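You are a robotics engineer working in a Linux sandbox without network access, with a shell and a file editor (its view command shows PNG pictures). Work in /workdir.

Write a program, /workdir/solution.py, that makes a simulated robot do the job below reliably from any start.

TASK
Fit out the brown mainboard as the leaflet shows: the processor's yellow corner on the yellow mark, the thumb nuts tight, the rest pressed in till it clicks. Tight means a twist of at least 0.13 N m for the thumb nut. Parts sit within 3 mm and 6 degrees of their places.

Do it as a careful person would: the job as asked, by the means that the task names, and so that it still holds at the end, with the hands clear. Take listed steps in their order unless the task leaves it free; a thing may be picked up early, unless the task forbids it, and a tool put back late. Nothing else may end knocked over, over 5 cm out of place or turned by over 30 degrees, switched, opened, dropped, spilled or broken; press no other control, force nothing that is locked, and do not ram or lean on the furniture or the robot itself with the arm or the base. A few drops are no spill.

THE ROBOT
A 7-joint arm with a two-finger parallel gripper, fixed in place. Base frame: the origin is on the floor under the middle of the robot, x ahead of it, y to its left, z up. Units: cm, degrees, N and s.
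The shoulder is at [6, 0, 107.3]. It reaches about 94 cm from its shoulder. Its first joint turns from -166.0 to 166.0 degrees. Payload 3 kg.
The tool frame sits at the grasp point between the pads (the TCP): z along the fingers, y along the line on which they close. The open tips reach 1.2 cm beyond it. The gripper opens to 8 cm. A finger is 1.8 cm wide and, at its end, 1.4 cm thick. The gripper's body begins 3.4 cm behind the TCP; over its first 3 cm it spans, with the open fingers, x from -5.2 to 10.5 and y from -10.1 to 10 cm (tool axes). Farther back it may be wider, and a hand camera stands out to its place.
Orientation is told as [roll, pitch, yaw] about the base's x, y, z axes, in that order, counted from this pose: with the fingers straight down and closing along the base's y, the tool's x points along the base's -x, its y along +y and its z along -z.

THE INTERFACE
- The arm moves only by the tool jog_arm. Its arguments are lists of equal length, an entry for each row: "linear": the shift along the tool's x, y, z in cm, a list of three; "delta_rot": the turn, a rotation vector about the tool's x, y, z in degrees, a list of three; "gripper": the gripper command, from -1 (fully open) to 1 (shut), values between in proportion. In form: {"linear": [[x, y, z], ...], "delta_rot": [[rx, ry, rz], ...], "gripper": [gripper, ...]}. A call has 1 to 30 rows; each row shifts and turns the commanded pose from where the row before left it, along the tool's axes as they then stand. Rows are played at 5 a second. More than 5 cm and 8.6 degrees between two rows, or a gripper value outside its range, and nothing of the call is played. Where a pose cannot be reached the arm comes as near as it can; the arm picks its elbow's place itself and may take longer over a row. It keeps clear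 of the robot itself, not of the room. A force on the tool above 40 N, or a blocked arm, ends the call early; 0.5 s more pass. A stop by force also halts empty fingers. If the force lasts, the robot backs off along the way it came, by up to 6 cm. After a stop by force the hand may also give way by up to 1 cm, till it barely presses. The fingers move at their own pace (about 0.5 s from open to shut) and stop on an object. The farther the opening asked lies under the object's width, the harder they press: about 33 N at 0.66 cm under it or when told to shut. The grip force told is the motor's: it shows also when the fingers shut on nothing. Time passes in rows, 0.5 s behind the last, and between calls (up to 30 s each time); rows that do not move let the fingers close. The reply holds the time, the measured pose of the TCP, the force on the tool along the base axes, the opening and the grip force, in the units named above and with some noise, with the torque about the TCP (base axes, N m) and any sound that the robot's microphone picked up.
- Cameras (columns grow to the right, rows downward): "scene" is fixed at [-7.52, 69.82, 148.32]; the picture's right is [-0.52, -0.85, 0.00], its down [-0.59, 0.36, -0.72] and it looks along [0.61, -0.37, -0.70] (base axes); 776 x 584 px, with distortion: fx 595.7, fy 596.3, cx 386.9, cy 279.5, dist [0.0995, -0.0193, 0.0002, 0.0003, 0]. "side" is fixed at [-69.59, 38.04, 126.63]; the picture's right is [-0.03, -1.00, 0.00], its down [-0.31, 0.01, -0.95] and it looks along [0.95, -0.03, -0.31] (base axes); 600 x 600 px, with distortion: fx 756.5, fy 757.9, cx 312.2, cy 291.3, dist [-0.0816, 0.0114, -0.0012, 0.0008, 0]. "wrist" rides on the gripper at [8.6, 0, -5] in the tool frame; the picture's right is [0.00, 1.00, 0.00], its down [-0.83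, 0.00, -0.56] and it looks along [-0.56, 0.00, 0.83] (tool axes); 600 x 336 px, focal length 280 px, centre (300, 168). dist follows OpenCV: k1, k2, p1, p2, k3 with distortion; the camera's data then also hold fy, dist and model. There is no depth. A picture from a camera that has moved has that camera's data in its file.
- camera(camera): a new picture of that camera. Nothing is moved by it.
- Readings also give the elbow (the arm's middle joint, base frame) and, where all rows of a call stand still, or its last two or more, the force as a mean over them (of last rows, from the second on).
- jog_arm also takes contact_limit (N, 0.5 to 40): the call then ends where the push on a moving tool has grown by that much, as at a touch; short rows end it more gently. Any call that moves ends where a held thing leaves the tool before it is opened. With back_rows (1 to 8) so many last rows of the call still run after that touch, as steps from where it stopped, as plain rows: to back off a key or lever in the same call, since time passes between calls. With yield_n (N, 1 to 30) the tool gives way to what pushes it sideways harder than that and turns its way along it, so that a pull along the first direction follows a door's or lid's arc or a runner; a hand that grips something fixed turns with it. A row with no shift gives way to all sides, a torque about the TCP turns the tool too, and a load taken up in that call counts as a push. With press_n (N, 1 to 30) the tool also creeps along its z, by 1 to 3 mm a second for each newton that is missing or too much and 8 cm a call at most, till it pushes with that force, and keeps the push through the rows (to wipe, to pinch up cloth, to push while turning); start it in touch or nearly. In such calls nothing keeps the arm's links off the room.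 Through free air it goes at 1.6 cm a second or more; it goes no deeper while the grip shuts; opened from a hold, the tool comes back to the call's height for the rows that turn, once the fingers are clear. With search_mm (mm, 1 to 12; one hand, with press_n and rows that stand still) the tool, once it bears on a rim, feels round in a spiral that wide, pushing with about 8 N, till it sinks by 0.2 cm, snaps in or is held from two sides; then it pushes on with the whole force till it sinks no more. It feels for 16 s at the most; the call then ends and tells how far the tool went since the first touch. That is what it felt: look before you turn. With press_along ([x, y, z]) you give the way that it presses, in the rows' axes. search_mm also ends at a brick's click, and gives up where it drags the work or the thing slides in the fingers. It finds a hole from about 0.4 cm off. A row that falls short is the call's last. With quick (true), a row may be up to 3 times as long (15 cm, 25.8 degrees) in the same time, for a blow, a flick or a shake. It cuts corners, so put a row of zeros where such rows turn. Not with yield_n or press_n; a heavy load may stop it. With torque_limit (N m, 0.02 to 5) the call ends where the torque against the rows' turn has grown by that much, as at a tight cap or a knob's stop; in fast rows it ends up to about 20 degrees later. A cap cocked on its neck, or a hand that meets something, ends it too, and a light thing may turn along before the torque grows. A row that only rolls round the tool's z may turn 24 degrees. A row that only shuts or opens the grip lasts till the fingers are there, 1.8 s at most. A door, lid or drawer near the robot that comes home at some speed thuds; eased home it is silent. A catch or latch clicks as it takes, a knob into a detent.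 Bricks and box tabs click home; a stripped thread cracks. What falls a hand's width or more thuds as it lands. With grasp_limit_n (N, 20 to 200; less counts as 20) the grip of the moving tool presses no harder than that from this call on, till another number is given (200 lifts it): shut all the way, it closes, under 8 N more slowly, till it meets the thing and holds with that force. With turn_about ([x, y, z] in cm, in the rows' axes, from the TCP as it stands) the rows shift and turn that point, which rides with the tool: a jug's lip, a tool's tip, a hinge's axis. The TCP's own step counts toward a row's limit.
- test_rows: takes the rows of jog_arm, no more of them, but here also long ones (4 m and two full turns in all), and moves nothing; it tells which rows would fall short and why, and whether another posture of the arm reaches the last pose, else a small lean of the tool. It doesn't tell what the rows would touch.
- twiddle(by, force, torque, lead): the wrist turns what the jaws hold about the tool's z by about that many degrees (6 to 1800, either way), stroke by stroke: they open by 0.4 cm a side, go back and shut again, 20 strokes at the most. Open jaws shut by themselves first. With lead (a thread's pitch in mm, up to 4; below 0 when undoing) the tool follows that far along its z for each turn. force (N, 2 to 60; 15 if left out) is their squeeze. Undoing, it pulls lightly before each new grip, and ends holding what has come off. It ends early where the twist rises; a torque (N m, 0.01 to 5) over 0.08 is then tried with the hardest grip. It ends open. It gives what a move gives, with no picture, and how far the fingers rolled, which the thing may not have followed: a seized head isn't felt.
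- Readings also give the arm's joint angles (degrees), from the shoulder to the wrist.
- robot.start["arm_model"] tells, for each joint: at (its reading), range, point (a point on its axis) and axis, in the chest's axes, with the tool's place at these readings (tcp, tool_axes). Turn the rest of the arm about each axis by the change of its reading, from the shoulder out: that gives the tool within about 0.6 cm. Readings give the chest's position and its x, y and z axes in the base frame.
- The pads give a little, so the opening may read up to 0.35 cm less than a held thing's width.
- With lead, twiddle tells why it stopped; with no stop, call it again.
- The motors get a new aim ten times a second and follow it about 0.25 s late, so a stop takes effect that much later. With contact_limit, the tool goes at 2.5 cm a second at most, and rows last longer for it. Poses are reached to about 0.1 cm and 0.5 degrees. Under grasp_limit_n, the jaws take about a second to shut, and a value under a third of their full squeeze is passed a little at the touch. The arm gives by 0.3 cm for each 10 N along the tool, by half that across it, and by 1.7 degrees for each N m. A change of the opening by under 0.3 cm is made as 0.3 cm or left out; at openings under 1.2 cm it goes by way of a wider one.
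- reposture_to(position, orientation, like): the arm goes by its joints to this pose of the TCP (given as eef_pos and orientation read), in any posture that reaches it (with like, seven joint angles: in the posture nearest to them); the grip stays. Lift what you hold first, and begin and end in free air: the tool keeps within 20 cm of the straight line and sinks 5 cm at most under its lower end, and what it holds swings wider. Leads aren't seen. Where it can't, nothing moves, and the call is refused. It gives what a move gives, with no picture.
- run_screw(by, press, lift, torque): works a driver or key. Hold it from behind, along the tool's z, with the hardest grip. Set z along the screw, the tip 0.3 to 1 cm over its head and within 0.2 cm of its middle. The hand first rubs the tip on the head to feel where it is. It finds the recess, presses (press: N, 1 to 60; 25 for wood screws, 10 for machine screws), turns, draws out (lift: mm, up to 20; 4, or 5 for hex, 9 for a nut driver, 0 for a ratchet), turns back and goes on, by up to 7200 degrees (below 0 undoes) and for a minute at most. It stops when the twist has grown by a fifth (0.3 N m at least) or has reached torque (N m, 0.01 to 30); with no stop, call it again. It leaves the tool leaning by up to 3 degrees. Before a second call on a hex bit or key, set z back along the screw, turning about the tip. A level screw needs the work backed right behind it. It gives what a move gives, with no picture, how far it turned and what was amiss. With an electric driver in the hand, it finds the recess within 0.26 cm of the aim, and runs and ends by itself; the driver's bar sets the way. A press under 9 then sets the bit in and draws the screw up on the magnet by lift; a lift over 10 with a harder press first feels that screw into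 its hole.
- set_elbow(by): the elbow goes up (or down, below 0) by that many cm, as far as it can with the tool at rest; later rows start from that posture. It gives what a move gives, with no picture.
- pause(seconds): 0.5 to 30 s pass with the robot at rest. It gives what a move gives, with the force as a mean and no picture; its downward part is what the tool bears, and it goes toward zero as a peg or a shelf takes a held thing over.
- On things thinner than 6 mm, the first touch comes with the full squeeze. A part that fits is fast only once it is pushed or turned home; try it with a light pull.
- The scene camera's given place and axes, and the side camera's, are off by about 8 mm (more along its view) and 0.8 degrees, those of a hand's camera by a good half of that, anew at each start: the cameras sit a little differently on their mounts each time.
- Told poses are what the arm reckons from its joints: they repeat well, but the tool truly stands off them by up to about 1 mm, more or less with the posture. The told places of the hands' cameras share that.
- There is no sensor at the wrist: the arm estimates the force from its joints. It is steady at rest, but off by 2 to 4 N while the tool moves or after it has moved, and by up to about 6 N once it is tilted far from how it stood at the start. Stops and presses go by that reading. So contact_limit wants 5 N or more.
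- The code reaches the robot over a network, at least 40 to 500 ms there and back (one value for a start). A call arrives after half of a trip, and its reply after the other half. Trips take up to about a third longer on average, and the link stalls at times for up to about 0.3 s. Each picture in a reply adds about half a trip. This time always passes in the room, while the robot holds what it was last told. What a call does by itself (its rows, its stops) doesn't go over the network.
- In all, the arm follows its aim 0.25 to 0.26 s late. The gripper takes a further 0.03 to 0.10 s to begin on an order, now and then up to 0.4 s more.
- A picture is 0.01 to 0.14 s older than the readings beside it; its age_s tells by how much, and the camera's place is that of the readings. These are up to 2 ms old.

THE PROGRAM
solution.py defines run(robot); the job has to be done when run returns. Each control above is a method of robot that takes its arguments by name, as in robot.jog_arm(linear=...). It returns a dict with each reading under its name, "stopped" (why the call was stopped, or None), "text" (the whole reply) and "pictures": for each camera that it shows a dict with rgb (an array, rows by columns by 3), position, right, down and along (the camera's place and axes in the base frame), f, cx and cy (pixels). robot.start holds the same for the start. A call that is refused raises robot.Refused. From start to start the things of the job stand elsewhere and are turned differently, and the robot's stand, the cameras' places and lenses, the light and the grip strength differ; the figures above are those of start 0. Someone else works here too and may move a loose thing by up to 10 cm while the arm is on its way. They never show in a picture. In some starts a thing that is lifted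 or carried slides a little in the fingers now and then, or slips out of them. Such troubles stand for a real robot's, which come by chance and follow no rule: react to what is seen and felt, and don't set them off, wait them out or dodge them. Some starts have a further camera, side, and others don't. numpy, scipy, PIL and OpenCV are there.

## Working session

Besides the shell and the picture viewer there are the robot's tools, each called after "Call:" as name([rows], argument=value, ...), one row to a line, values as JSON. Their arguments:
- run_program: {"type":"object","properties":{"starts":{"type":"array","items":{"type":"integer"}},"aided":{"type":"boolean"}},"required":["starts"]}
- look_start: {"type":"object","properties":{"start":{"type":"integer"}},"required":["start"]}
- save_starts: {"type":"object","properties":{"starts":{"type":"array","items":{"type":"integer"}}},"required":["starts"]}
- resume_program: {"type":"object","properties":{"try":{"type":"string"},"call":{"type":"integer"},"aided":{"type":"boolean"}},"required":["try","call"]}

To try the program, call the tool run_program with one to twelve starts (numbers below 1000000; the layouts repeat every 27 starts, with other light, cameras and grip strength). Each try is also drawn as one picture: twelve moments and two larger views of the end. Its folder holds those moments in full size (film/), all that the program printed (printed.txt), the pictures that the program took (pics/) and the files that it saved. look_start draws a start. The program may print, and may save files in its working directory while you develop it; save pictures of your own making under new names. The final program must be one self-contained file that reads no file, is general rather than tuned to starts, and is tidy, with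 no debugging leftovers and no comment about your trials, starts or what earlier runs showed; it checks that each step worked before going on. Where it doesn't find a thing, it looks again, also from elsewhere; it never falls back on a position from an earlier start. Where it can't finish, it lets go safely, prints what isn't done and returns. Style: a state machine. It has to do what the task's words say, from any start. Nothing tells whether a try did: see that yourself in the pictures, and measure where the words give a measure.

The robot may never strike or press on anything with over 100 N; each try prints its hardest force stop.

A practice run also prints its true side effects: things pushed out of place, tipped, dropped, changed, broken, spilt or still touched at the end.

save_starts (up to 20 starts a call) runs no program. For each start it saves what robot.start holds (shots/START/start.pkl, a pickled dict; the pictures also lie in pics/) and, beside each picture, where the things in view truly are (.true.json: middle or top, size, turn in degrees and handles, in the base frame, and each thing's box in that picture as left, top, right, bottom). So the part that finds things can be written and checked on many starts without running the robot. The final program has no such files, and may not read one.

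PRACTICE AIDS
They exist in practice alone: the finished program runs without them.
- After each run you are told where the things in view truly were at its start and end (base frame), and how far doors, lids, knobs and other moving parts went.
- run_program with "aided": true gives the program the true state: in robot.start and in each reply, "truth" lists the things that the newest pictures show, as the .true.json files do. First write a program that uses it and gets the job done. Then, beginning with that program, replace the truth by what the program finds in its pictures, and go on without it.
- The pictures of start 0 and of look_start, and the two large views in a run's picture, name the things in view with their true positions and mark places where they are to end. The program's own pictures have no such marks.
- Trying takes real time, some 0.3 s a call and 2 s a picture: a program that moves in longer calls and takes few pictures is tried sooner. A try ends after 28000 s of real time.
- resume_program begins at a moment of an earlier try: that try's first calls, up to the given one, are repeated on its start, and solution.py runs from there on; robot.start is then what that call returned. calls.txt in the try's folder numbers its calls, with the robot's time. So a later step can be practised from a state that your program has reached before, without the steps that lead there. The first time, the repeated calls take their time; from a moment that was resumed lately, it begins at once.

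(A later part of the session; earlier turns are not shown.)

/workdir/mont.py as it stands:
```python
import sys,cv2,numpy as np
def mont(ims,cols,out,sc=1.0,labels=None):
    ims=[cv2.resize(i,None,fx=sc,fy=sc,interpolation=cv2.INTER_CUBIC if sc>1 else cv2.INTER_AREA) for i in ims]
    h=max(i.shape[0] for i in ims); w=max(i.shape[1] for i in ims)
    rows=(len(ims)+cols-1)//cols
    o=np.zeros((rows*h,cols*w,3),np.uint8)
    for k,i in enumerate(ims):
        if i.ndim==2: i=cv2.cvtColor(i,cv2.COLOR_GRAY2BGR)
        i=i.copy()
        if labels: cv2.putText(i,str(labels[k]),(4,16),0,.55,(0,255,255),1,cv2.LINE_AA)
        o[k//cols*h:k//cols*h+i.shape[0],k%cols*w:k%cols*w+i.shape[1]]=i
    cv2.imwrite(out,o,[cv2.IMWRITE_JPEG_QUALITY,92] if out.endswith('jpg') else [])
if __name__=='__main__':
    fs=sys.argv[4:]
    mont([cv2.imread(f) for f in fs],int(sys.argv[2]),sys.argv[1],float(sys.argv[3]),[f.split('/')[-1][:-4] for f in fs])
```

```bash
cd /workdir && ls && wc -l src/*.py dev.py t10.py && cat src/a_geom.py src/b_arm.py
```

```text
ba.py
ba5.npy
board1.pkl
cal.pkl
dev.py
e1.py
e2.py
e3.py
e4.py
frames.pkl
frames2.pkl
frames3.pkl
hand.py
meas.py
models0.py
mont.py
pics
runs
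shots
sift_cal.py
solution.py
src
start0
sv.py
t1.py
t10.py
t2.py
t3.py
t4.py
t5.py
t6.py
t7.py
t8.py
t9.py
tab.py
view
xlib.py
  133 src/a_geom.py
  161 src/b_arm.py
  249 src/c_vision.py
  209 src/d_things.py
  273 src/e_plan.py
   95 dev.py
   27 t10.py
 1147 total
"""Fit out the mainboard as its leaflet shows.

Lengths are in cm and angles in degrees. A pose is a 4 x 4 matrix. Unless said otherwise, places are
in the board's frame: origin in the middle of the board's top face, y towards its ports, z up.
"""
import dataclasses
import functools
import itertools
from dataclasses import dataclass, field

import cv2
import numpy as np
from scipy.spatial.transform import Rotation

cv2.setNumThreads(1)

# ---------------------------------------------------------------------------------------------
# Geometry
# ---------------------------------------------------------------------------------------------

X, Y, Z = np.eye(3)
DOWN = np.diag([-1.0, 1.0, -1.0])       # the tool's axes at orientation [0, 0, 0]


def unit(v):
    return v / np.maximum(np.linalg.norm(v, axis=-1, keepdims=True), 1e-9)


def turn(vector):
    """The rotation matrix (or matrices) of a rotation vector in degrees."""
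    return Rotation.from_rotvec(np.asarray(vector, float), degrees=True).as_matrix()


def rotvec(matrix):
    return Rotation.from_matrix(matrix).as_rotvec(degrees=True)


def pose(place=(0, 0, 0), axes=np.eye(3)):
    place, axes = np.asarray(place, float), np.asarray(axes, float)
    out = np.zeros(np.broadcast_shapes(place.shape[:-1], axes.shape[:-2]) + (4, 4))
    out[..., :3, :3], out[..., :3, 3], out[..., 3, 3] = axes, place, 1
    return out


def inverse(t):
    return np.linalg.inv(t)


def apply(t, points):
    return np.asarray(points, float) @ t[:3, :3].T + t[:3, 3]


def shifted(t, by):
    return pose(t[..., :3, 3] + by, t[..., :3, :3])


def angle_between(a, b):
    return np.degrees(np.arccos(np.clip(np.sum(unit(a) * unit(b), axis=-1), -1, 1)))


def gap(a, b):
    """The distance and the angle between two poses."""
    return np.linalg.norm(a[:3, 3] - b[:3, 3]), np.linalg.norm(rotvec(a[:3, :3].T @ b[:3, :3]))


def swing(a, b):
    """The shortest turn that takes direction a to direction b, as a rotation vector."""
    return unit(np.cross(a, b)) * angle_between(a, b)[..., None]


def heading(v):
    return np.degrees(np.arctan2(v[..., 1], v[..., 0]))


def tool_axes(yaw, tilt=0.0):
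    """Fingers down and the camera on the -y side, tilted so as to raise the camera, then turned."""
    return turn(Z * (yaw + 90)) @ turn(Y * tilt) @ DOWN


@dataclass
class Boxes:
    """A set of oriented boxes: their poses and half sizes."""
    poses: np.ndarray
    halves: np.ndarray

    @staticmethod
    def of(spans):
        """From rows of (x0, x1, y0, y1, z0, z1)."""
        spans = np.array(spans, float).reshape(-1, 3, 2)
        return Boxes(pose(spans.mean(2)), np.abs(spans[..., 1] - spans[..., 0]) / 2)

    def at(self, t):
        """The boxes moved by one pose, or by each of several."""
        moved = (t.reshape(-1, 1, 4, 4) @ self.poses).reshape(-1, 4, 4)
        return Boxes(moved, np.tile(self.halves, (len(moved) // max(len(self.halves), 1), 1)))

    def __add__(self, other):
        return Boxes(np.concatenate([self.poses, other.poses]), np.concatenate([self.halves, other.halves]))

    def corners(self):
        signs = np.array(list(itertools.product((-1, 1), repeat=3)))
        local = self.halves[:, None] * signs
        return (local @ self.poses[:, :3, :3].transpose(0, 2, 1) + self.poses[:, None, :3, 3]).reshape(-1, 3)

    def grown(self, by):
        return Boxes(self.poses, np.maximum(self.halves + by, 1e-3))

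    def cast(self, origin, rays):
        """For each ray, how many of its lengths away it first meets a box."""
        axes = self.poses[:, :3, :3]
        start = ((origin - self.poses[:, None, :3, 3]) @ axes).astype(np.float32)
        slope = (rays.reshape(-1, 3) @ axes + 1e-9).astype(np.float32)
        middle, half = -start / slope, self.halves[:, None].astype(np.float32) / np.abs(slope)
        near, far = (middle - half).max(2), (middle + half).min(2)
        return np.where((near < far) & (far > 0), near, np.inf).min(0, initial=np.inf).reshape(rays.shape[:-1])

    def room(self, other, most=3.0):
        """For each box, its distance to the other boxes by separating axes; below 0 they overlap."""
        out = np.full(len(self.halves), most)
        reach_a, reach_b = ((np.abs(b.poses[:, :3, :3]) @ b.halves[..., None])[..., 0] for b in (self, other))
        apart = np.abs(self.poses[:, None, :3, 3] - other.poses[None, :, :3, 3]) - reach_a[:, None] - reach_b
        i, j = np.nonzero(apart.max(2) < most)
        if len(i):
            a, b = (t[:, :3, :3].transpose(0, 2, 1) for t in (self.poses[i], other.poses[j]))
            crossed = np.cross(a[:, :, None], b[:, None]).reshape(-1, 9, 3)
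            axes = unit(np.concatenate([a, b, crossed], 1))
            between = np.abs(axes @ (self.poses[i, :3, 3] - other.poses[j, :3, 3])[..., None])
            for rows, half in ((a, self.halves[i]), (b, other.halves[j])):
                between = between - np.abs(axes @ rows.transpose(0, 2, 1)) @ half[..., None]
            between = np.where(np.linalg.norm(axes, axis=2) > 0.99, between[..., 0], -np.inf)
            np.minimum.at(out, i, between.max(1))
        return out


# ---------------------------------------------------------------------------------------------
# The arm
# ---------------------------------------------------------------------------------------------

CAMERA_MOUNT = pose([8.62, 0.0, -5.04], np.array([[0, 1, 0], [-0.8268, 0, -0.5626], [-0.5626, 0, 0.8268]]).T)
FULL_OPENING = 8.0
TIP = 1.2                               # how far the finger tips reach beyond the TCP


def finger_boxes(opening, widest=0.0):
    """The fingers at an opening, or all that they sweep between it and a wider one."""
    near, far = opening / 2, max(opening, widest) / 2
    return Boxes.of([(-w, w, side * (near + a), side * (far + b), z0, z1) for side in (1, -1)
                     for w, a, b, z0, z1 in ((0.9, 0, 1.4, -0.7, TIP), (1.0, 0.8, 2.0, -1.7, -0.7),
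                                             (1.1, 1.2, 2.65, -3.4, -1.7))])


HAND_BOXES = Boxes.of([
    (-2.1, 2.1, -10.2, 10.2, -5.5, -3.4), (-2.7, 2.7, -10.2, 10.2, -10.5, -5.5),      # body
    (-5.25, -2.7, -2.5, 2.5, -8.0, -4.1), (2.7, 8.0, -0.7, 0.7, -9.8, -6.4),          # back block, stalk
    (-4.5, 4.5, -9.0, 4.5, -15.0, -10.5), (-5.0, 5.0, -5.0, 5.0, -27.0, -15.0),       # flange, wrist
]) + Boxes.of([(-1.3, 1.3, -1.3, 1.3, -2.4, 0.0)]).at(CAMERA_MOUNT)


class Kinematics:
    """Inverse kinematics from the arm's model, for many poses at once (base frame)."""

    def __init__(self, start):
        model = start["arm_model"]
        chest = pose(start["chest position"], np.array(start["chest axes"]).T)
        self.at = np.array(model["at"], float)
        self.low, self.high = np.array(model["range"], float).T + [[5], [-5]]
        self.low[3] = 36.0              # straighter than this, the elbow gains no reach
        self.points = apply(chest, model["point"])
        self.axes = unit(np.array(model["axis"]) @ chest[:3, :3].T)
        self.tool = chest @ pose(model["tcp"], turn(rotvec(np.array(model["tool_axes"]).T)))
        self.shoulder = self.points[0]

    def forward(self, joints):
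        """The tool's poses, and each joint's point and axis."""
        t = np.tile(np.eye(4), (len(joints), 1, 1))
        points, axes = [], []
        for k, (point, axis) in enumerate(zip(self.points, self.axes)):
            points.append(t[:, :3, :3] @ point + t[:, :3, 3])
            axes.append(t[:, :3, :3] @ axis)
            r = turn((joints[:, k] - self.at[k])[:, None] * axis)
            t = t @ pose(point - r @ point, r)
        return t @ self.tool, np.stack(points, 1), np.stack(axes, 1)

    def solve(self, tools):
        """Joint angles with the elbow up, whether they reach the poses, and the joints' points."""
        azimuth = heading(tools[:, :3, 3] - self.shoulder)
        roll = (azimuth - split_axes(tools[:, :3, :3])[1] + 225) % 360 - 225
        joints = np.tile([0, 30.0, 0, 100, 0, 50, 0], (len(tools), 1))
        joints[:, 0], joints[:, 6] = azimuth, roll
        for step in range(22):
            reached, points, axes = self.forward(joints)
            error = np.c_[tools[:, :3, 3] - reached[:, :3, 3],
                          20 * np.radians(rotvec(tools[:, :3, :3] @ reached[:, :3, :3].transpose(0, 2, 1)))]
            jacobian = np.concatenate([np.cross(axes, reached[:, None, :3, 3] - points), 20 * axes], 2)
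            jacobian = jacobian * np.array([1, 1, 0.5, 1, 1, 1, 1])[:, None]
            square = jacobian.transpose(0, 2, 1) @ jacobian + np.eye(6) * (20.0 if step < 4 else 0.5)
            change = np.degrees(jacobian @ np.linalg.solve(square, error[..., None]))[..., 0]
            change *= [1, 1, 0.5, 1, 1, 1, 1] / np.maximum(1, np.abs(change).max(1, keepdims=True) / 25)
            joints = np.clip(joints + change, self.low, self.high)
        return joints, np.linalg.norm(error, axis=1) < 0.1, points


def split_axes(axes):
    """Tool axes as a lean from straight down (rotation vector) that follows a yaw."""
    lean = swing(np.broadcast_to(-Z, axes[..., 2].shape), axes[..., 2])
    upright = np.swapaxes(turn(lean), -1, -2) @ axes
    return lean, heading(-upright[..., 0])


class Arm:
    """Moves the tool to poses in the board's frame and keeps the latest readings. Every move is counted
    from the measured pose, so that it also makes up for what the move before it missed."""

    def __init__(self, robot):
        self.robot = robot
        self.kinematics = Kinematics(robot.start)
        self.frame = np.eye(4)          # the board's frame in the base frame
        self.mount = np.eye(4)          # the true wrist camera in the told one
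        self.gains = np.ones(3)         # its white balance
        self.bias = np.zeros(3)         # what the TCP's reading lacks against the camera's
        self.opening = FULL_OPENING
        self.reply = robot.start
        self.clicked = False

    @property
    def tool(self):
        axes = Rotation.from_euler("xyz", self.reply["orientation"], degrees=True).as_matrix() @ DOWN
        return inverse(self.frame) @ pose(np.array(self.reply["eef_pos"]) + self.bias, axes)

    @property
    def shoulder(self):
        return apply(inverse(self.frame), self.kinematics.shoulder)

    @property
    def width(self):
        return self.reply["grip_width"]

    @property
    def force(self):
        return np.array(self.reply["contact_force"]) @ self.frame[:3, :3]

    def call(self, name, **arguments):
        self.reply = getattr(self.robot, name)(**arguments)
        self.clicked |= "click" in self.reply["text"]
        return self.reply["stopped"]

    def solve(self, tools):
        joints, reached, points = self.kinematics.solve(self.frame @ tools.reshape(-1, 4, 4))
        return joints, reached, apply(inverse(self.frame), points)

    def line(self, start, end, step=4.5, angle=8.0):
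        """Poses from start to end, turning the way that the last joint's range allows."""
        ends = np.array([start, end])
        lean, yaw = split_axes(ends[:, :3, :3])
        if gap(start, end)[1] < 20:
            yaw[1] = yaw[0] + (yaw[1] - yaw[0] + 180) % 360 - 180
        else:
            azimuth = heading(ends[:, :3, 3] - self.shoulder)
            azimuth[1] = azimuth[0] + (azimuth[1] - azimuth[0] + 180) % 360 - 180
            yaw += 360 * np.round((azimuth - self.solve(ends)[0][:, 6] - yaw) / 360)
        turned = 1.12 * np.hypot(np.linalg.norm(lean[1] - lean[0]), yaw[1] - yaw[0])
        count = max(1, int(np.ceil(max(gap(start, end)[0] / step, turned / angle) - 1e-6)))
        s = np.arange(1, count + 1)[:, None] / count
        axes = turn(lean[0] + s * (lean[1] - lean[0])) @ turn(Z * (yaw[0] + s * (yaw[1] - yaw[0]))) @ DOWN
        return list(pose(start[:3, 3] + s * (end[:3, 3] - start[:3, 3]), axes))

    def play(self, poses, **options):
        """Runs through the poses, one a row. Returns why the arm stopped early, or None."""
        poses = np.array([self.tool] + poses)
        steps = inverse(poses[:-1]) @ poses[1:]
        command = float(np.clip(1 - 2 * self.opening / FULL_OPENING, -1, 1))
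        for rows in np.split(steps, range(30, len(steps), 30)):
            if self.call("jog_arm", linear=rows[:, :3, 3].round(5).tolist(), gripper=[command] * len(rows),
                         delta_rot=rotvec(rows[:, :3, :3]).round(4).tolist(), **options):
                break
        return self.reply["stopped"]

    def move(self, end, step=4.5, rest=1, **options):
        return self.play(self.line(self.tool, end, step) + [end] * rest, **options)

    def set_fingers(self, opening, rest=1, **options):
        self.opening = opening
        return self.play([self.tool] * (1 + rest), **options)

    def look(self):
        """The wrist camera's view. Its told place is finer than the TCP's reading, and sets that right."""
        data = self.robot.camera(camera="wrist")["pictures"]["wrist"]
        self.bias = (told_pose(data) @ inverse(CAMERA_MOUNT))[:3, 3] - self.reply["eef_pos"]
        camera = inverse(self.frame) @ told_pose(data) @ self.mount
        return View(data, camera, self.gains, finger_boxes(self.width).grown(0.1).at(self.tool))


def told_pose(data):
    return pose(data["position"], turn(rotvec(np.array([data["right"], data["down"], data["along"]]).T)))
```

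```bash
cd /workdir && cat src/c_vision.py
```

```text
# ---------------------------------------------------------------------------------------------
# Shapes and pictures
# ---------------------------------------------------------------------------------------------

# How the materials look once the grey mat is made neutral: red, green, blue.
COLOURS = {
    "black": (28, 28, 28), "brown": (56, 51, 48), "slate": (58, 59, 60), "metal": (130, 130, 130),
    "white": (170, 168, 160), "gold": (150, 115, 30), "orange": (150, 75, 25), "red": (130, 35, 35),
    "green": (32, 75, 45), "teal": (25, 85, 80), "blue": (35, 70, 125), "navy": (28, 36, 62),
}
NAMES = list(COLOURS)
UNKNOWN = -1


def shade(rgb):
    """Log brightness, and the log colour that is left without it."""
    logs = np.log(np.maximum(rgb, 0) + np.float32(8))
    light = logs.mean(-1)
    return light, logs - light[..., None]


LIGHTS, HUES = shade(np.array(list(COLOURS.values()), np.float32))
VIVID = np.linalg.norm(HUES, axis=1) > 0.2


def likeness(hue, colour):
    """From 0 to 1: how well log colours suit the materials with these numbers, whatever the light."""
    size = np.linalg.norm(HUES[colour], axis=-1)
    total = np.sum(hue * hue, -1)
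    along = np.sum(hue * HUES[colour], -1) / np.maximum(size, 1e-3)
    across = np.maximum(total - along ** 2, 0) / (0.04 + 0.22 * np.maximum(along, 0)) ** 2
    vivid = np.clip((along - 0.08 - 0.12 * size) / (0.25 * size + 1e-3), 0, 1) * np.exp(-across / 2)
    return np.where(VIVID[colour], vivid, np.exp(-total / 0.1))


@dataclass
class Solid:
    """A convex body between two polygons. A "plain" one shows all its edges, a "finned" one (fins up,
    along y) only its outline, and a "vague" one none."""
    lower: np.ndarray
    upper: np.ndarray
    colour: str
    finish: str = "plain"

    def at(self, t):
        return Solid(apply(t, self.lower), apply(t, self.upper), self.colour, self.finish)


def prism(outline, z0, z1, *look):
    return Solid(*(np.c_[outline, np.full(len(outline), z)] for z in (z0, z1)), *look)


def block(x0, x1, y0, y1, z0, z1, *look):
    return prism([(x0, y0), (x1, y0), (x1, y1), (x0, y1)], z0, z1, *look)


def rod(x, y, radius, z0, z1, *look):
    angles = np.linspace(0, 2 * np.pi, 8 + 4 * int(radius / 0.25), endpoint=False)
    return prism(np.c_[x + radius * np.cos(angles), y + radius * np.sin(angles)], z0, z1, *look)


class Shape:
    """Coloured solids, with points along their edges."""

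    def __init__(self, solids, spacing=0.2):
        self.solids, self.faces, self.firsts = solids, [], []
        normals, colours, finned, edges = [], [], [], []
        for solid in solids:
            low, up, first, n = solid.lower, solid.upper, len(self.faces), len(solid.lower)
            faces = [np.array([low[k - 1], low[k], up[k], up[k - 1]]) for k in range(n)] + [low, up]
            for face in faces:
                normal = unit(np.cross(face[1] - face[0], face[2] - face[1]))
                normals.append(normal * np.sign(normal @ (face.mean(0) - (low + up).mean(0) / 2)))
            for k in range(n if solid.finish != "vague" else 0):
                edges += [(low[k - 1], low[k], first + k, first + n), (up[k - 1], up[k], first + k, first + n + 1),
                          (low[k], up[k], first + k, first + (k + 1) % n)]
            self.firsts.append(first)
            self.faces += faces
            colours += [NAMES.index(solid.colour)] * len(faces)
            finned += [solid.finish == "finned"] * len(faces)
        self.normals, self.colours, self.finned = np.array(normals), np.array(colours), np.array(finned)
        self.offsets = np.array([n @ face[0] for n, face in zip(self.normals, self.faces)])
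        self.corners = np.concatenate(self.faces)
        a, b, *sides = (np.array(column) for column in zip(*edges))
        counts = np.maximum(1, np.round(np.linalg.norm(b - a, axis=1) / spacing)).astype(int)
        edge = np.repeat(np.arange(len(a)), counts)
        share = np.concatenate([(np.arange(n) + 0.5) / n for n in counts])[:, None]
        points = a[edge] + share * (b - a)[edge]
        bare = ~self.contains(points, -0.01)
        self.points, self.tangents = points[bare], unit(b - a)[edge][bare]
        self.sides = np.array(sides).T[edge][bare]
        self.sharp = (np.prod(self.normals[self.sides], 1).sum(1) < 0.6) & ~self.finned[self.sides[:, 0]]

    def contains(self, points, margin=0.0):
        return (np.maximum.reduceat(points @ self.normals.T - self.offsets, self.firsts, 1) < margin).any(1)

    def cast(self, origins, rays):
        """For each ray, how many of its lengths away it first meets the shape, and which face."""
        slope = (rays @ self.normals.T + 1e-9).astype(np.float32)
        t = (self.offsets - origins @ self.normals.T).astype(np.float32) / slope
        entering = np.where(slope < 0, t, -np.inf)
        near = np.maximum.reduceat(entering, self.firsts, 1)
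        far = np.minimum.reduceat(np.where(slope > 0, t, np.inf), self.firsts, 1)
        first = np.where((near < far) & (near > 0), near, np.inf).min(1)
        return first, np.argmax(entering == first[:, None], 1)


class View:
    """A picture, white-balanced, with its camera's pose."""

    def __init__(self, data, camera, gains=(1, 1, 1), fingers=None):
        self.image = data["rgb"].astype(np.float32) * np.array(gains, np.float32)
        self.pose, self.fingers = camera, fingers
        self.focus = np.array([data["f"], data.get("fy", data["f"])])
        self.centre = np.array([data["cx"], data["cy"]]) - 0.5
        self.distortion = data.get("dist")
        self.size = np.array(self.image.shape[1::-1])

    @property
    def eye(self):
        return self.pose[:3, 3]

    def project(self, points):
        local = (points - self.eye) @ self.pose[:3, :3]
        flat = local[..., :2] / np.maximum(local[..., 2:], 1e-3)
        if self.distortion is not None:
            square = np.minimum(np.sum(flat * flat, -1, keepdims=True), 1)
            flat = flat * (1 + self.distortion[0] * square + self.distortion[1] * square ** 2)
        return flat * self.focus + self.centre

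    def rays(self, pixels):
        flat = (pixels - self.centre) / self.focus
        return np.concatenate([flat, np.ones_like(flat[..., :1])], -1) @ self.pose[:3, :3].T

    def on_level(self, pixels, height):
        rays = self.rays(pixels)
        return self.eye + rays * (height - self.eye[2]) / np.minimum(rays[..., 2:], -1e-3)

    def inside(self, pixels, border=3):
        return np.all((pixels >= border) & (pixels <= self.size - 1 - border), -1)

    def sample(self, pixels, image=None):
        """The picture's values at a two-dimensional array of pixels."""
        return cv2.remap(self.image if image is None else image, pixels.astype(np.float32), None,
                         cv2.INTER_LINEAR, borderMode=cv2.BORDER_REPLICATE)

    def clear(self, points):
        """Which points are in the picture and not behind a finger."""
        seen = self.inside(self.project(points))
        if self.fingers is not None:
            seen &= self.fingers.cast(self.eye, points - self.eye) > 1
        return seen


def level_grid(middle, half, step):
    """Points of a level square, as rows along y and columns along x."""
    line = np.arange(-half, half + step / 2, step)
    return np.dstack([*np.meshgrid(line, line), np.zeros((len(line),) * 2)]) + middle


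def trace_edges(shape, place, view, reach, blockers=None):
    """The shape's edge points that a view shows, their normals in the picture, and the three likeliest
    edges across each within `reach` pixels: their offsets and their scores."""
    eye = apply(inverse(place), view.eye)
    facing = (shape.normals @ eye > shape.offsets)[shape.sides]
    points = apply(place, shape.points)
    k = np.flatnonzero((facing[:, 0] != facing[:, 1]) | (facing[:, 0] & shape.sharp))
    k = k[view.clear(points[k])]
    if blockers is not None:
        k = k[blockers.cast(view.eye, points[k] - view.eye) > 0.995]
    k = k[shape.cast(eye, shape.points[k] - eye)[0] > 0.998]
    pixels = view.project(points[k])
    tangents = unit(view.project(points[k] + 0.05 * shape.tangents[k] @ place[:3, :3].T) - pixels)
    normals = tangents[:, ::-1] * [1, -1]
    beside = []
    for offset in (-2.0, -0.5, 0.5, 2.0):
        depth, face = shape.cast(eye, view.rays(pixels + offset * normals) @ place[:3, :3])
        beside.append((np.where(np.isfinite(depth), shape.colours[face], UNKNOWN), shape.normals[face]))
    (far_left, _), (left, left_normal), (right, right_normal), (far_right, _) = beside
    plain = (left == right) & ((left == UNKNOWN) | (np.sum(left_normal * right_normal, 1) > 0.8))
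    keep = ~plain & (left == far_left) & (right == far_right)
    k, pixels, tangents, normals, left, right = (a[keep] for a in (k, pixels, tangents, normals, left, right))
    if not len(k):
        return k, pixels, normals, np.zeros((0, 3)), np.zeros((0, 3))

    steps = np.arange(-reach - 2, reach + 2.1, 0.5)
    line = pixels[:, None] + steps[:, None] * normals[:, None]
    profile = sum(view.sample(line + along * tangents[:, None]) for along in (-1.2, 0, 1.2)) / 3
    slope = np.linalg.norm(profile[:, 4:-2] - profile[:, 2:-4], axis=2)
    before, here, after = slope[:, :-2], slope[:, 1:-1], slope[:, 2:]
    offsets = steps[4:-4] + 0.25 * (after - before) / np.maximum(2 * here - before - after, 1e-3)
    light, hue = shade(profile)
    rise = light[:, 7:-1] - light[:, 1:-7]
    contrast = np.sqrt(rise ** 2 + np.sum((hue[:, 7:-1] - hue[:, 1:-7]) ** 2, 2))
    scores = ((here >= before) & (here > after)) * contrast ** 2 / (contrast ** 2 + 0.15 ** 2)
    scores = scores * here / (here + 0.25 * here.max(1, keepdims=True) + 1e-3)
    for own, other, near, far in ((left, right, hue[:, :-8], hue[:, 8:]), (right, left, hue[:, 8:], hue[:, :-8])):
        known = (own != UNKNOWN)[:, None]
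        scores *= np.where(known, 0.15 + 0.85 * likeness(near, own[:, None]), 1)
        scores *= np.where(known & (VIVID[own] & (own != other))[:, None], 1 - 0.8 * likeness(far, own[:, None]), 1)
    expected = np.where((left != UNKNOWN) & (right != UNKNOWN), LIGHTS[right] - LIGHTS[left], 0)[:, None]
    scores *= np.where((np.abs(expected) > 0.7) & (expected * rise < 0), 0.1, 1)
    scores *= np.where(left == right, 0.5, 1)[:, None]
    best = np.argsort(-scores, 1)[:, :3]
    return k, pixels, normals, np.take_along_axis(offsets, best, 1), np.take_along_axis(scores, best, 1)


@dataclass
class Fit:
    pose: np.ndarray
    support: float                      # the share of the expected edge points that the pictures bear out
    count: int                          # how many were expected
    mount: np.ndarray                   # how the camera had to be moved on the hand


def fit_edges(shape, place, views, slack, axes=np.eye(3), reaches=(8, 4, 2), blockers=None):
    """Moves a shape till its edges lie on those in the pictures. `slack` tells how far it may be off
    along and about the given axes; six more numbers let the views' camera move on its mount too."""
    free = len(slack)
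    total, mount, support, count = np.zeros(12), np.eye(4), 0.0, 0
    stiffness = np.diag(1 / np.maximum(slack, 1e-4) ** 2)
    for reach in reaches:
        rates, offsets, scores = [], [], []
        for view in views:
            k, pixels, normals, found, score = trace_edges(shape, place, view, reach, blockers)
            points, moves = apply(place, shape.points[k]), []
            for rows, pivot in ((axes.T, place[:3, 3]), (-view.pose[:3, :3].T, view.eye))[:free // 6]:
                moves += [np.broadcast_to(a, points.shape) for a in rows]
                moves += [np.radians(np.cross(a, points - pivot)) for a in rows]
            rates.append(np.sum((view.project(points + 0.01 * np.array(moves)) - pixels) * normals, 2).T / 0.01)
            offsets.append(found)
            scores.append(score)
        rates, offsets, scores = (np.concatenate(a) for a in (rates, offsets, scores))
        change, count = np.zeros(12), len(rates)
        for spread in np.geomspace(0.6 * reach, max(0.2 * reach, 0.5), 12):
            weights = scores * np.exp(-0.5 * ((offsets - (rates @ change[:free])[:, None]) / spread) ** 2)
            support = float(np.minimum(weights.sum(1) / 0.25, 1).sum()) / max(count, 1)
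            weights /= (weights.sum(1, keepdims=True) + 0.15) * (1 + spread) ** 2
            change[:free] = np.linalg.solve(rates.T @ (rates * weights.sum(1, keepdims=True)) + stiffness,
                                            rates.T @ np.sum(weights * offsets, 1) - stiffness @ total[:free])
        total += change
        place = pose(place[:3, 3] + axes @ change[:3], turn(axes @ change[3:6]) @ place[:3, :3])
        nudge = pose(change[6:9], turn(change[9:]))
        mount = mount @ nudge
        for view in views:
            view.pose = view.pose @ nudge
    return Fit(place, support, count, mount)
```

```bash
cd /workdir && cat src/d_things.py
```

```text
# ---------------------------------------------------------------------------------------------
# The board, what stands around it, and the parts
# ---------------------------------------------------------------------------------------------

MAT, TABLE = -1.6, -3.0                 # heights of the mat and of the table under it
MAT_SPAN = (-41.0, 41.0, -15.5, 16.5)
CORNERS = list(itertools.product((-1, 1), repeat=2))
STUDS = [(5 + 3.9 * a, 2.2 + 3.9 * b) for a, b in CORNERS]


def about(axis, angle):
    return pose(axes=turn(axis * angle))


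def slot(x, y, yaw, length, width, wall, end, colour="white"):
    """A slot on the board: its walls, its two ends and its dark groove."""
    a, b = length / 2, width / 2
    solids = [block(0.25 - a, a - 0.25, -b, b, 0, wall, colour), block(-a, 0.25 - a, -b, b, 0, end, colour),
              block(a - 0.25, a, -b, b, 0, end, colour)]
    return [s.at(pose([x, y, 0], turn(Z * yaw))) for s in solids]


BOARD = Shape([
    block(-12.2, 12.2, -11.3, 11.3, -0.16, 0, "brown"), block(-13.1, 13.1, -12.3, 12.3, MAT, -0.71, "slate"),
    block(2.71, 7.29, -0.48, 4.88, 0, 0.24, "slate"), block(3.33, 6.67, 0.18, 4.22, 0.24, 0.26, "gold"),
    prism([(1.88, -1.25), (2.88, -1.25), (1.88, -0.25)], 0, 0.01, "gold"),
    *slot(4.2, -5.8, 0, 14.2, 0.78, 0.53, 0.85), *slot(4.2, -8.3, 0, 14.2, 0.78, 0.53, 0.85),
    *slot(-5.5, 4.8, 90, 8.9, 0.8, 0.87, 0.87), *slot(-10.8, 7.7, 90, 3.1, 0.8, 0.87, 0.87),
    *slot(-4.4, -7.8, 0, 2.9, 0.98, 0.75, 0.87, "black"), block(2.4, 7.6, -10.85, -9.95, 0, 1.14, "black"),
    *(rod(11.71 * a, 10.81 * b, 0.31, 0, 0.15, "metal") for a, b in CORNERS),
    *(rod(x, y, 0.45, 0, 1.0, "black") for x, y in STUDS), *(rod(x, y, 0.25, 1.0, 2.03, "metal") for x, y in STUDS),
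    block(-0.4, 1.2, 9.3, 11.3, 0, 1.43, "metal"), block(1.8, 3.8, 9.3, 11.3, 0, 2.73, "metal"),
    block(4.5, 6.7, 9.3, 11.3, 0, 1.92, "metal"), block(7.6, 9.2, 9.3, 11.3, 0, 2.93, "metal"),
    block(1.9, 8.5, 7.9, 8.6, 0, 1.0, "slate", "vague"),
], spacing=0.3)


def bounds_of(solids):
    """The boxes around solids."""
    corners = [np.r_[solid.lower, solid.upper] for solid in solids]
    return Boxes.of([np.c_[c.min(0), c.max(0)].ravel() for c in corners])


def guides(x, y, half_x, half_y, length, height):
    """The corner pieces that guide a part to its place."""
    return [(x + a * (half_x - length), x + a * (half_x + 0.25), y + b * (half_y - length), y + b * (half_y + 0.25),
             0, height) for a, b in CORNERS]


GROUND = Boxes.of([(-90, 90, -17.5, 70, -8, TABLE), (*MAT_SPAN, TABLE, MAT)])
HOLDERS = Boxes.of([
    (-20.25, -18.75, -2.0, 7.0, MAT, -0.6), (-20.9, -20.25, -1.0, 6.3, MAT, -0.2),              # graphics card
    (-26.25, -24.75, 0.95, 4.15, MAT, -0.6), (-26.95, -26.05, 4.9, 5.7, MAT, -0.5),             # network card
    (-24.45, -21.55, -10.5, -9.5, MAT, -0.65), (16.6, 19.4, -11.2, -7.8, MAT, -0.85),           # cell, processor
    *((21.8, 36.2, y - 0.35, y + 0.35, MAT, -0.9) for y in (9.3, 13.3)),                        # memory
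    *((x - 0.7, x + 0.7, y - 0.65, y + 0.65, MAT, 0.55) for x in (23.05, 34.95) for y in (9.3, 13.3)),
    *((x - 0.25, x + 0.25, -9.75, -9.25, MAT, -0.5) for x in (25, 29, 33, 37)),                 # pegs for the nuts
])
FURNITURE = HOLDERS + bounds_of([s for s in BOARD.solids if s.upper[0, 2] > 0.3 or s.upper[0, 2] <= 0]) + Boxes.of([
    *guides(-8.8, -7.2, 1.9, 1.9, 0.8, 0.3), *guides(11.0, 2.2, 0.7, 2.3, 0.4, 0.3),
    *guides(-2.4, 3.0, 1.1, 4.0, 0.5, 0.35), *guides(5.0, 2.2, 1.9, 2.25, 0.75, 0.55),
    (43.7, 74, -15, 4.2, TABLE, -1.0), (17, 27, 21, 34, TABLE, 1.2), (-60, 60, 40, 70, TABLE, 40),  # tray, mouse, back
]) + Boxes.of([(-27.5, 15.8, 0, 8, 0, 34)]).at(pose([0, 18.2, TABLE], turn(X * -27)))           # leaflet
FIXED = GROUND + FURNITURE


def ground_height(point):
    """The height of the board, the mat or the table at a place."""
    x, y = point[:2]
    if abs(x) < 12.2 and abs(y) < 11.3:
        return 0.0
    return MAT if MAT_SPAN[0] < x < MAT_SPAN[1] and MAT_SPAN[2] < y < MAT_SPAN[3] else TABLE


@dataclass
class Hold:
    """A piece of a part that the pads can take between them: the axis across it, its span, a cost."""
    axis: int
    span: tuple
    cost: float = 0.0


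@dataclass(eq=False)
class Kind:
    """A kind of part. Its frame is in its middle, and turned like the board's when it is fitted."""
    name: str
    solids: list
    keys: tuple                         # the colours that it is picked out by
    holds: list
    seats: list                         # where its middle belongs
    entry: float                        # how far above its seat it first meets its guides
    holders: list = field(default_factory=list)
    rests: tuple = ()                   # the directions of its sides that it stands firmly on
    turns: tuple = (Z, 1)               # an axis, and in how many turns about it the part is the same
    push: tuple = (0, 0, 0)             # where it is pressed home
    body: Boxes = None                  # what it fills, if not the boxes around its solids

    def __post_init__(self):
        self.shape = Shape(self.solids)
        self.body = self.body or bounds_of(self.solids)
        axis, count = self.turns
        self.twins = pose(axes=turn(axis * np.arange(count)[:, None] * 360 / count))
        self.radius = np.linalg.norm(self.shape.corners, axis=1).max()

    def resting(self, place, axes, level):
        """The pose with these axes in which the part's lowest point is on that level."""
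        return pose([*place[:2], level - (self.shape.corners @ axes[2]).min()], axes)

    def nearest(self, place, like):
        """Of the poses in which the part looks the same, the one nearest to another."""
        twins = place @ self.twins
        return twins[np.argmax(np.sum(twins[:, :3, :3] * like[:3, :3], (1, 2)))]


PROCESSOR = Kind(
    "processor",
    [block(-1.88, 1.88, -2.26, 2.26, -0.2, -0.1, "green"), block(-1.64, 1.64, -1.95, 1.95, -0.1, 0.2, "metal"),
     prism([(-1.62, -1.95), (-0.34, -1.95), (-1.62, -0.7)], 0.2, 0.21, "gold")],
    ("green",), [Hold(0, (-1.88, 1.88, -1.2, 1.2, -0.25, 0.2)), Hold(1, (-0.9, 0.9, -2.26, 2.26, -0.25, 0.2), 0.2)],
    [(5.0, 2.2, 0.46)], 0.35, holders=[(18.0, -9.5, -0.6)], rests=(-Z,), push=(0, 0, 0.2))
SQUARE_SINK = Kind(
    "square heat sink", [block(-1.89, 1.89, -1.9, 1.9, -0.71, 0.75, "teal", "finned")],
    ("teal",), [Hold(0, (-1.9, 1.9, -1.9, 1.9, -0.75, 0.75)), Hold(1, (-1.9, 1.9, -1.9, 1.9, -0.75, 0.75), 0.3)],
    [(-8.8, -7.2, 0.75)], 0.35, rests=(-Z, X, Y), turns=(Z, 2), push=(0, 0, 0.75))
NARROW_SINK = Kind(
    "narrow heat sink", [block(-0.69, 0.69, -2.3, 2.3, -0.96, 1.0, "teal", "finned")],
    ("teal",), [Hold(0, (-0.7, 0.7, -2.3, 2.3, -1.0, 1.0)), Hold(1, (-0.7, 0.7, -2.3, 2.3, -1.0, 1.0), 0.5)],
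    [(11.0, 2.2, 1.0)], 0.35, rests=(-Z, X), turns=(Z, 2), push=(0, 0, 1.0))
CELL = Kind(
    "coin cell", [rod(0, 0, 1.0, -0.155, 0.155, "metal").at(about(X, 90))],
    (), [Hold(1, (-0.7, 0.7, -0.16, 0.16, -0.85, 0.85)), Hold(0, (-1.0, 1.0, -0.16, 0.16, -0.2, 0.2), 1.5)],
    [(-4.4, -7.8, 1.05)], 0.9, holders=[(-23.0, -10.0, -0.6)], turns=(Y, 8), push=(0, 0, 1.0),
    body=Boxes.of([(-1.0, 1.0, -0.16, 0.16, -0.45, 0.45), (-0.45, 0.45, -0.16, 0.16, -1.0, 1.0)]))
DRIVE = Kind(
    "blue drive",
    [block(-1.09, 1.09, -4.0, 4.0, -0.58, -0.42, "black"), block(-1.08, 1.08, -3.97, 3.25, -0.42, 0.56, "blue"),
     block(-1.0, 1.0, 3.3, 4.0, -0.42, -0.41, "gold")],
    ("blue",), [Hold(0, (-1.1, 1.1, -3.9, 3.2, -0.55, 0.56)), Hold(2, (-1.1, 1.1, -3.9, 3.2, -0.58, 0.56), 0.5)],
    [(-2.4, 3.0, 0.6)], 0.35, rests=(-Z, X, -X, -Y), push=(0, 0, 0.56))
COOLER = Kind(
    "finned cooler",
    [block(-2.8, 2.8, -2.9, 2.9, -1.1, 1.0, "metal", "finned"), block(-1.9, 1.9, -1.9, 1.9, -1.6, -1.1, "metal", "vague"),
     *(rod(3.9 * a, 3.9 * b, 0.72, -1.22, -1.03, "metal") for a, b in CORNERS),
     *(rod(3.9 * a, 3.9 * b, 0.28, -1.03, -1.02, "slate") for a, b in CORNERS),
     *(block(3.0, 5.0, -0.5, 0.5, -1.22, -1.04, "metal").at(about(Z, 45 + 90 * k)) for k in range(4)),
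     *(rod(2.4 * a, 2.4 * b, 0.14, 1.0, 1.5, "black") for a, b in CORNERS)],
    ("fins",), [Hold(0, (-2.8, 2.8, -2.2, 2.2, -0.9, 1.0)), Hold(1, (-2.2, 2.2, -2.9, 2.9, -0.9, 1.0), 0.3)],
    [(5.0, 2.2, 2.26)], 1.35, rests=(-Z,), turns=(Z, 2), push=(0, 0, 1.0),
    body=Boxes.of([(-2.8, 2.8, -2.9, 2.9, -1.6, 1.0),
                   *((2.6 * a, 4.6 * a, 2.6 * b, 4.6 * b, -1.25, -1.0) for a, b in CORNERS),
                   *((2.25 * a, 2.55 * a, 2.25 * b, 2.55 * b, 1.0, 1.6) for a, b in CORNERS)]))
NUT = Kind(
    "thumb nut", [rod(0, 0, 0.885, 0.62, 1.85, "gold"), rod(0, 0, 0.465, -1.9, 0.62, "gold")],
    ("gold",), [Hold(0, (-0.87, 0.87, -0.3, 0.3, 0.65, 1.85))],
    [(x, y, 3.13) for x, y in STUDS], 1.1, rests=(-Z, Z), turns=(Z, 24), push=(0, 0, 1.9),
    body=Boxes.of([(-0.85, 0.85, -0.85, 0.85, 0.6, 1.9), (-0.45, 0.45, -0.45, 0.45, -1.9, 0.6)]))
FAN = Kind(
    "orange fan",
    [prism([(-2.7, -2.9), (2.7, -2.9), (2.9, -2.7), (2.9, 2.7), (2.7, 2.9), (-2.7, 2.9), (-2.9, 2.7), (-2.9, -2.7)],
           -0.7, 0.7, "black"), rod(0, 0, 2.4, -0.71, 0.71, "orange", "vague")],
    ("orange",), [Hold(0, (-2.9, 2.9, -2.0, 2.0, -0.7, 0.7))],
    [(5.0, 2.2, 3.96)], 0.65, rests=(-Z, X), turns=(Z, 4), push=(0, 0, 0.7))
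MEMORY = Kind(
    "memory stick",
    [block(-6.5, 6.5, -0.29, 0.29, -0.83, 1.8, "red"), block(-6.65, 6.65, -0.07, 0.07, -1.25, -0.83, "black"),
     block(-6.65, 6.65, -0.07, 0.07, -1.8, -1.25, "gold"), block(-0.5, 5.5, -0.3, -0.29, -0.3, 1.3, "white")],
    ("red",), [Hold(1, (-6.5, 6.5, -0.3, 0.3, -0.8, 1.8))],
    [(4.2, -5.8, 1.85), (4.2, -8.3, 1.85)], 0.9, holders=[(29.0, 9.3, 0.2), (29.0, 13.3, 0.2)], push=(0, 0, 1.8))
GRAPHICS = Kind(
    "graphics card",
    [block(0.69, 0.85, -7.35, 7.23, -2.38, 3.0, "navy"), block(-0.79, 0.69, -6.12, 6.0, -2.02, 2.72, "white"),
     block(-0.85, 0.85, 7.23, 7.35, -2.38, 3.4, "metal"), block(0.69, 0.85, -2.55, 5.75, -3.4, -2.38, "gold"),
     rod(-0.37, -0.55, 2.08, -0.85, -0.79, "slate").at(about(Y, 90))],
    ("navy", "gold"),
    [Hold(0, (-0.8, 0.85, -5.9, 5.8, -1.9, 2.7)), Hold(2, (-0.7, 0.6, -5.9, 5.8, -2.02, 2.72), 0.5),
     Hold(2, (0.5, 0.85, -7.3, -2.6, -2.38, 3.0), 1.2), Hold(2, (0.5, 0.85, -2.5, 5.7, -3.4, 3.0), 1.2)],
    [(-6.27, 3.2, 3.45)], 0.9, holders=[(-20.27, 0.9, 1.8)], rests=(Y, X), push=(0.3, 1.6, 3.0))
NETWORK = Kind(
    "network card",
    [block(0.59, 0.75, -2.97, 2.83, -1.7, 2.42, "green"), block(-0.21, 0.59, -2.06, 0.33, -0.37, 2.01, "black"),
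     block(-0.65, 0.59, 0.85, 2.83, -0.58, 1.02, "metal"), block(-0.74, 0.75, 2.83, 2.95, -1.7, 2.82, "metal"),
     block(0.59, 0.75, -0.97, 1.24, -2.78, -1.7, "gold")],
    ("green",),
    [Hold(0, (-0.21, 0.75, -2.06, 0.33, -0.37, 2.01)), Hold(1, (-0.21, 0.59, -2.06, 2.95, -0.37, 2.01), 0.3),
     Hold(1, (0.4, 0.75, -2.97, 2.95, -1.7, 2.42), 1.2), Hold(2, (-0.21, 0.59, -2.06, 0.33, -0.37, 2.01), 0.5),
     Hold(2, (0.4, 0.75, -0.9, 1.2, -2.78, 2.42), 1.2)],
    [(-11.47, 7.57, 2.85)], 0.9, holders=[(-26.17, 2.4, 1.2)], rests=(X, Y), push=(0.67, 0.13, 2.42))

STEPS = [[PROCESSOR], [SQUARE_SINK, NARROW_SINK], [CELL, DRIVE], [COOLER], [NUT], [FAN], [MEMORY],
         [GRAPHICS, NETWORK]]           # the leaflet's order


@dataclass(eq=False)
class Part:
    kind: Kind
    pose: np.ndarray = None             # None while it isn't known where it is
    seat: tuple = None                  # the seat that it has been put on
    done: bool = False
    tries: int = 0

    @property
    def boxes(self):
        return self.kind.body.at(self.pose)


def boxes_of(parts, start=Boxes.of([])):
    return sum((part.boxes for part in parts if part.pose is not None), start)
```

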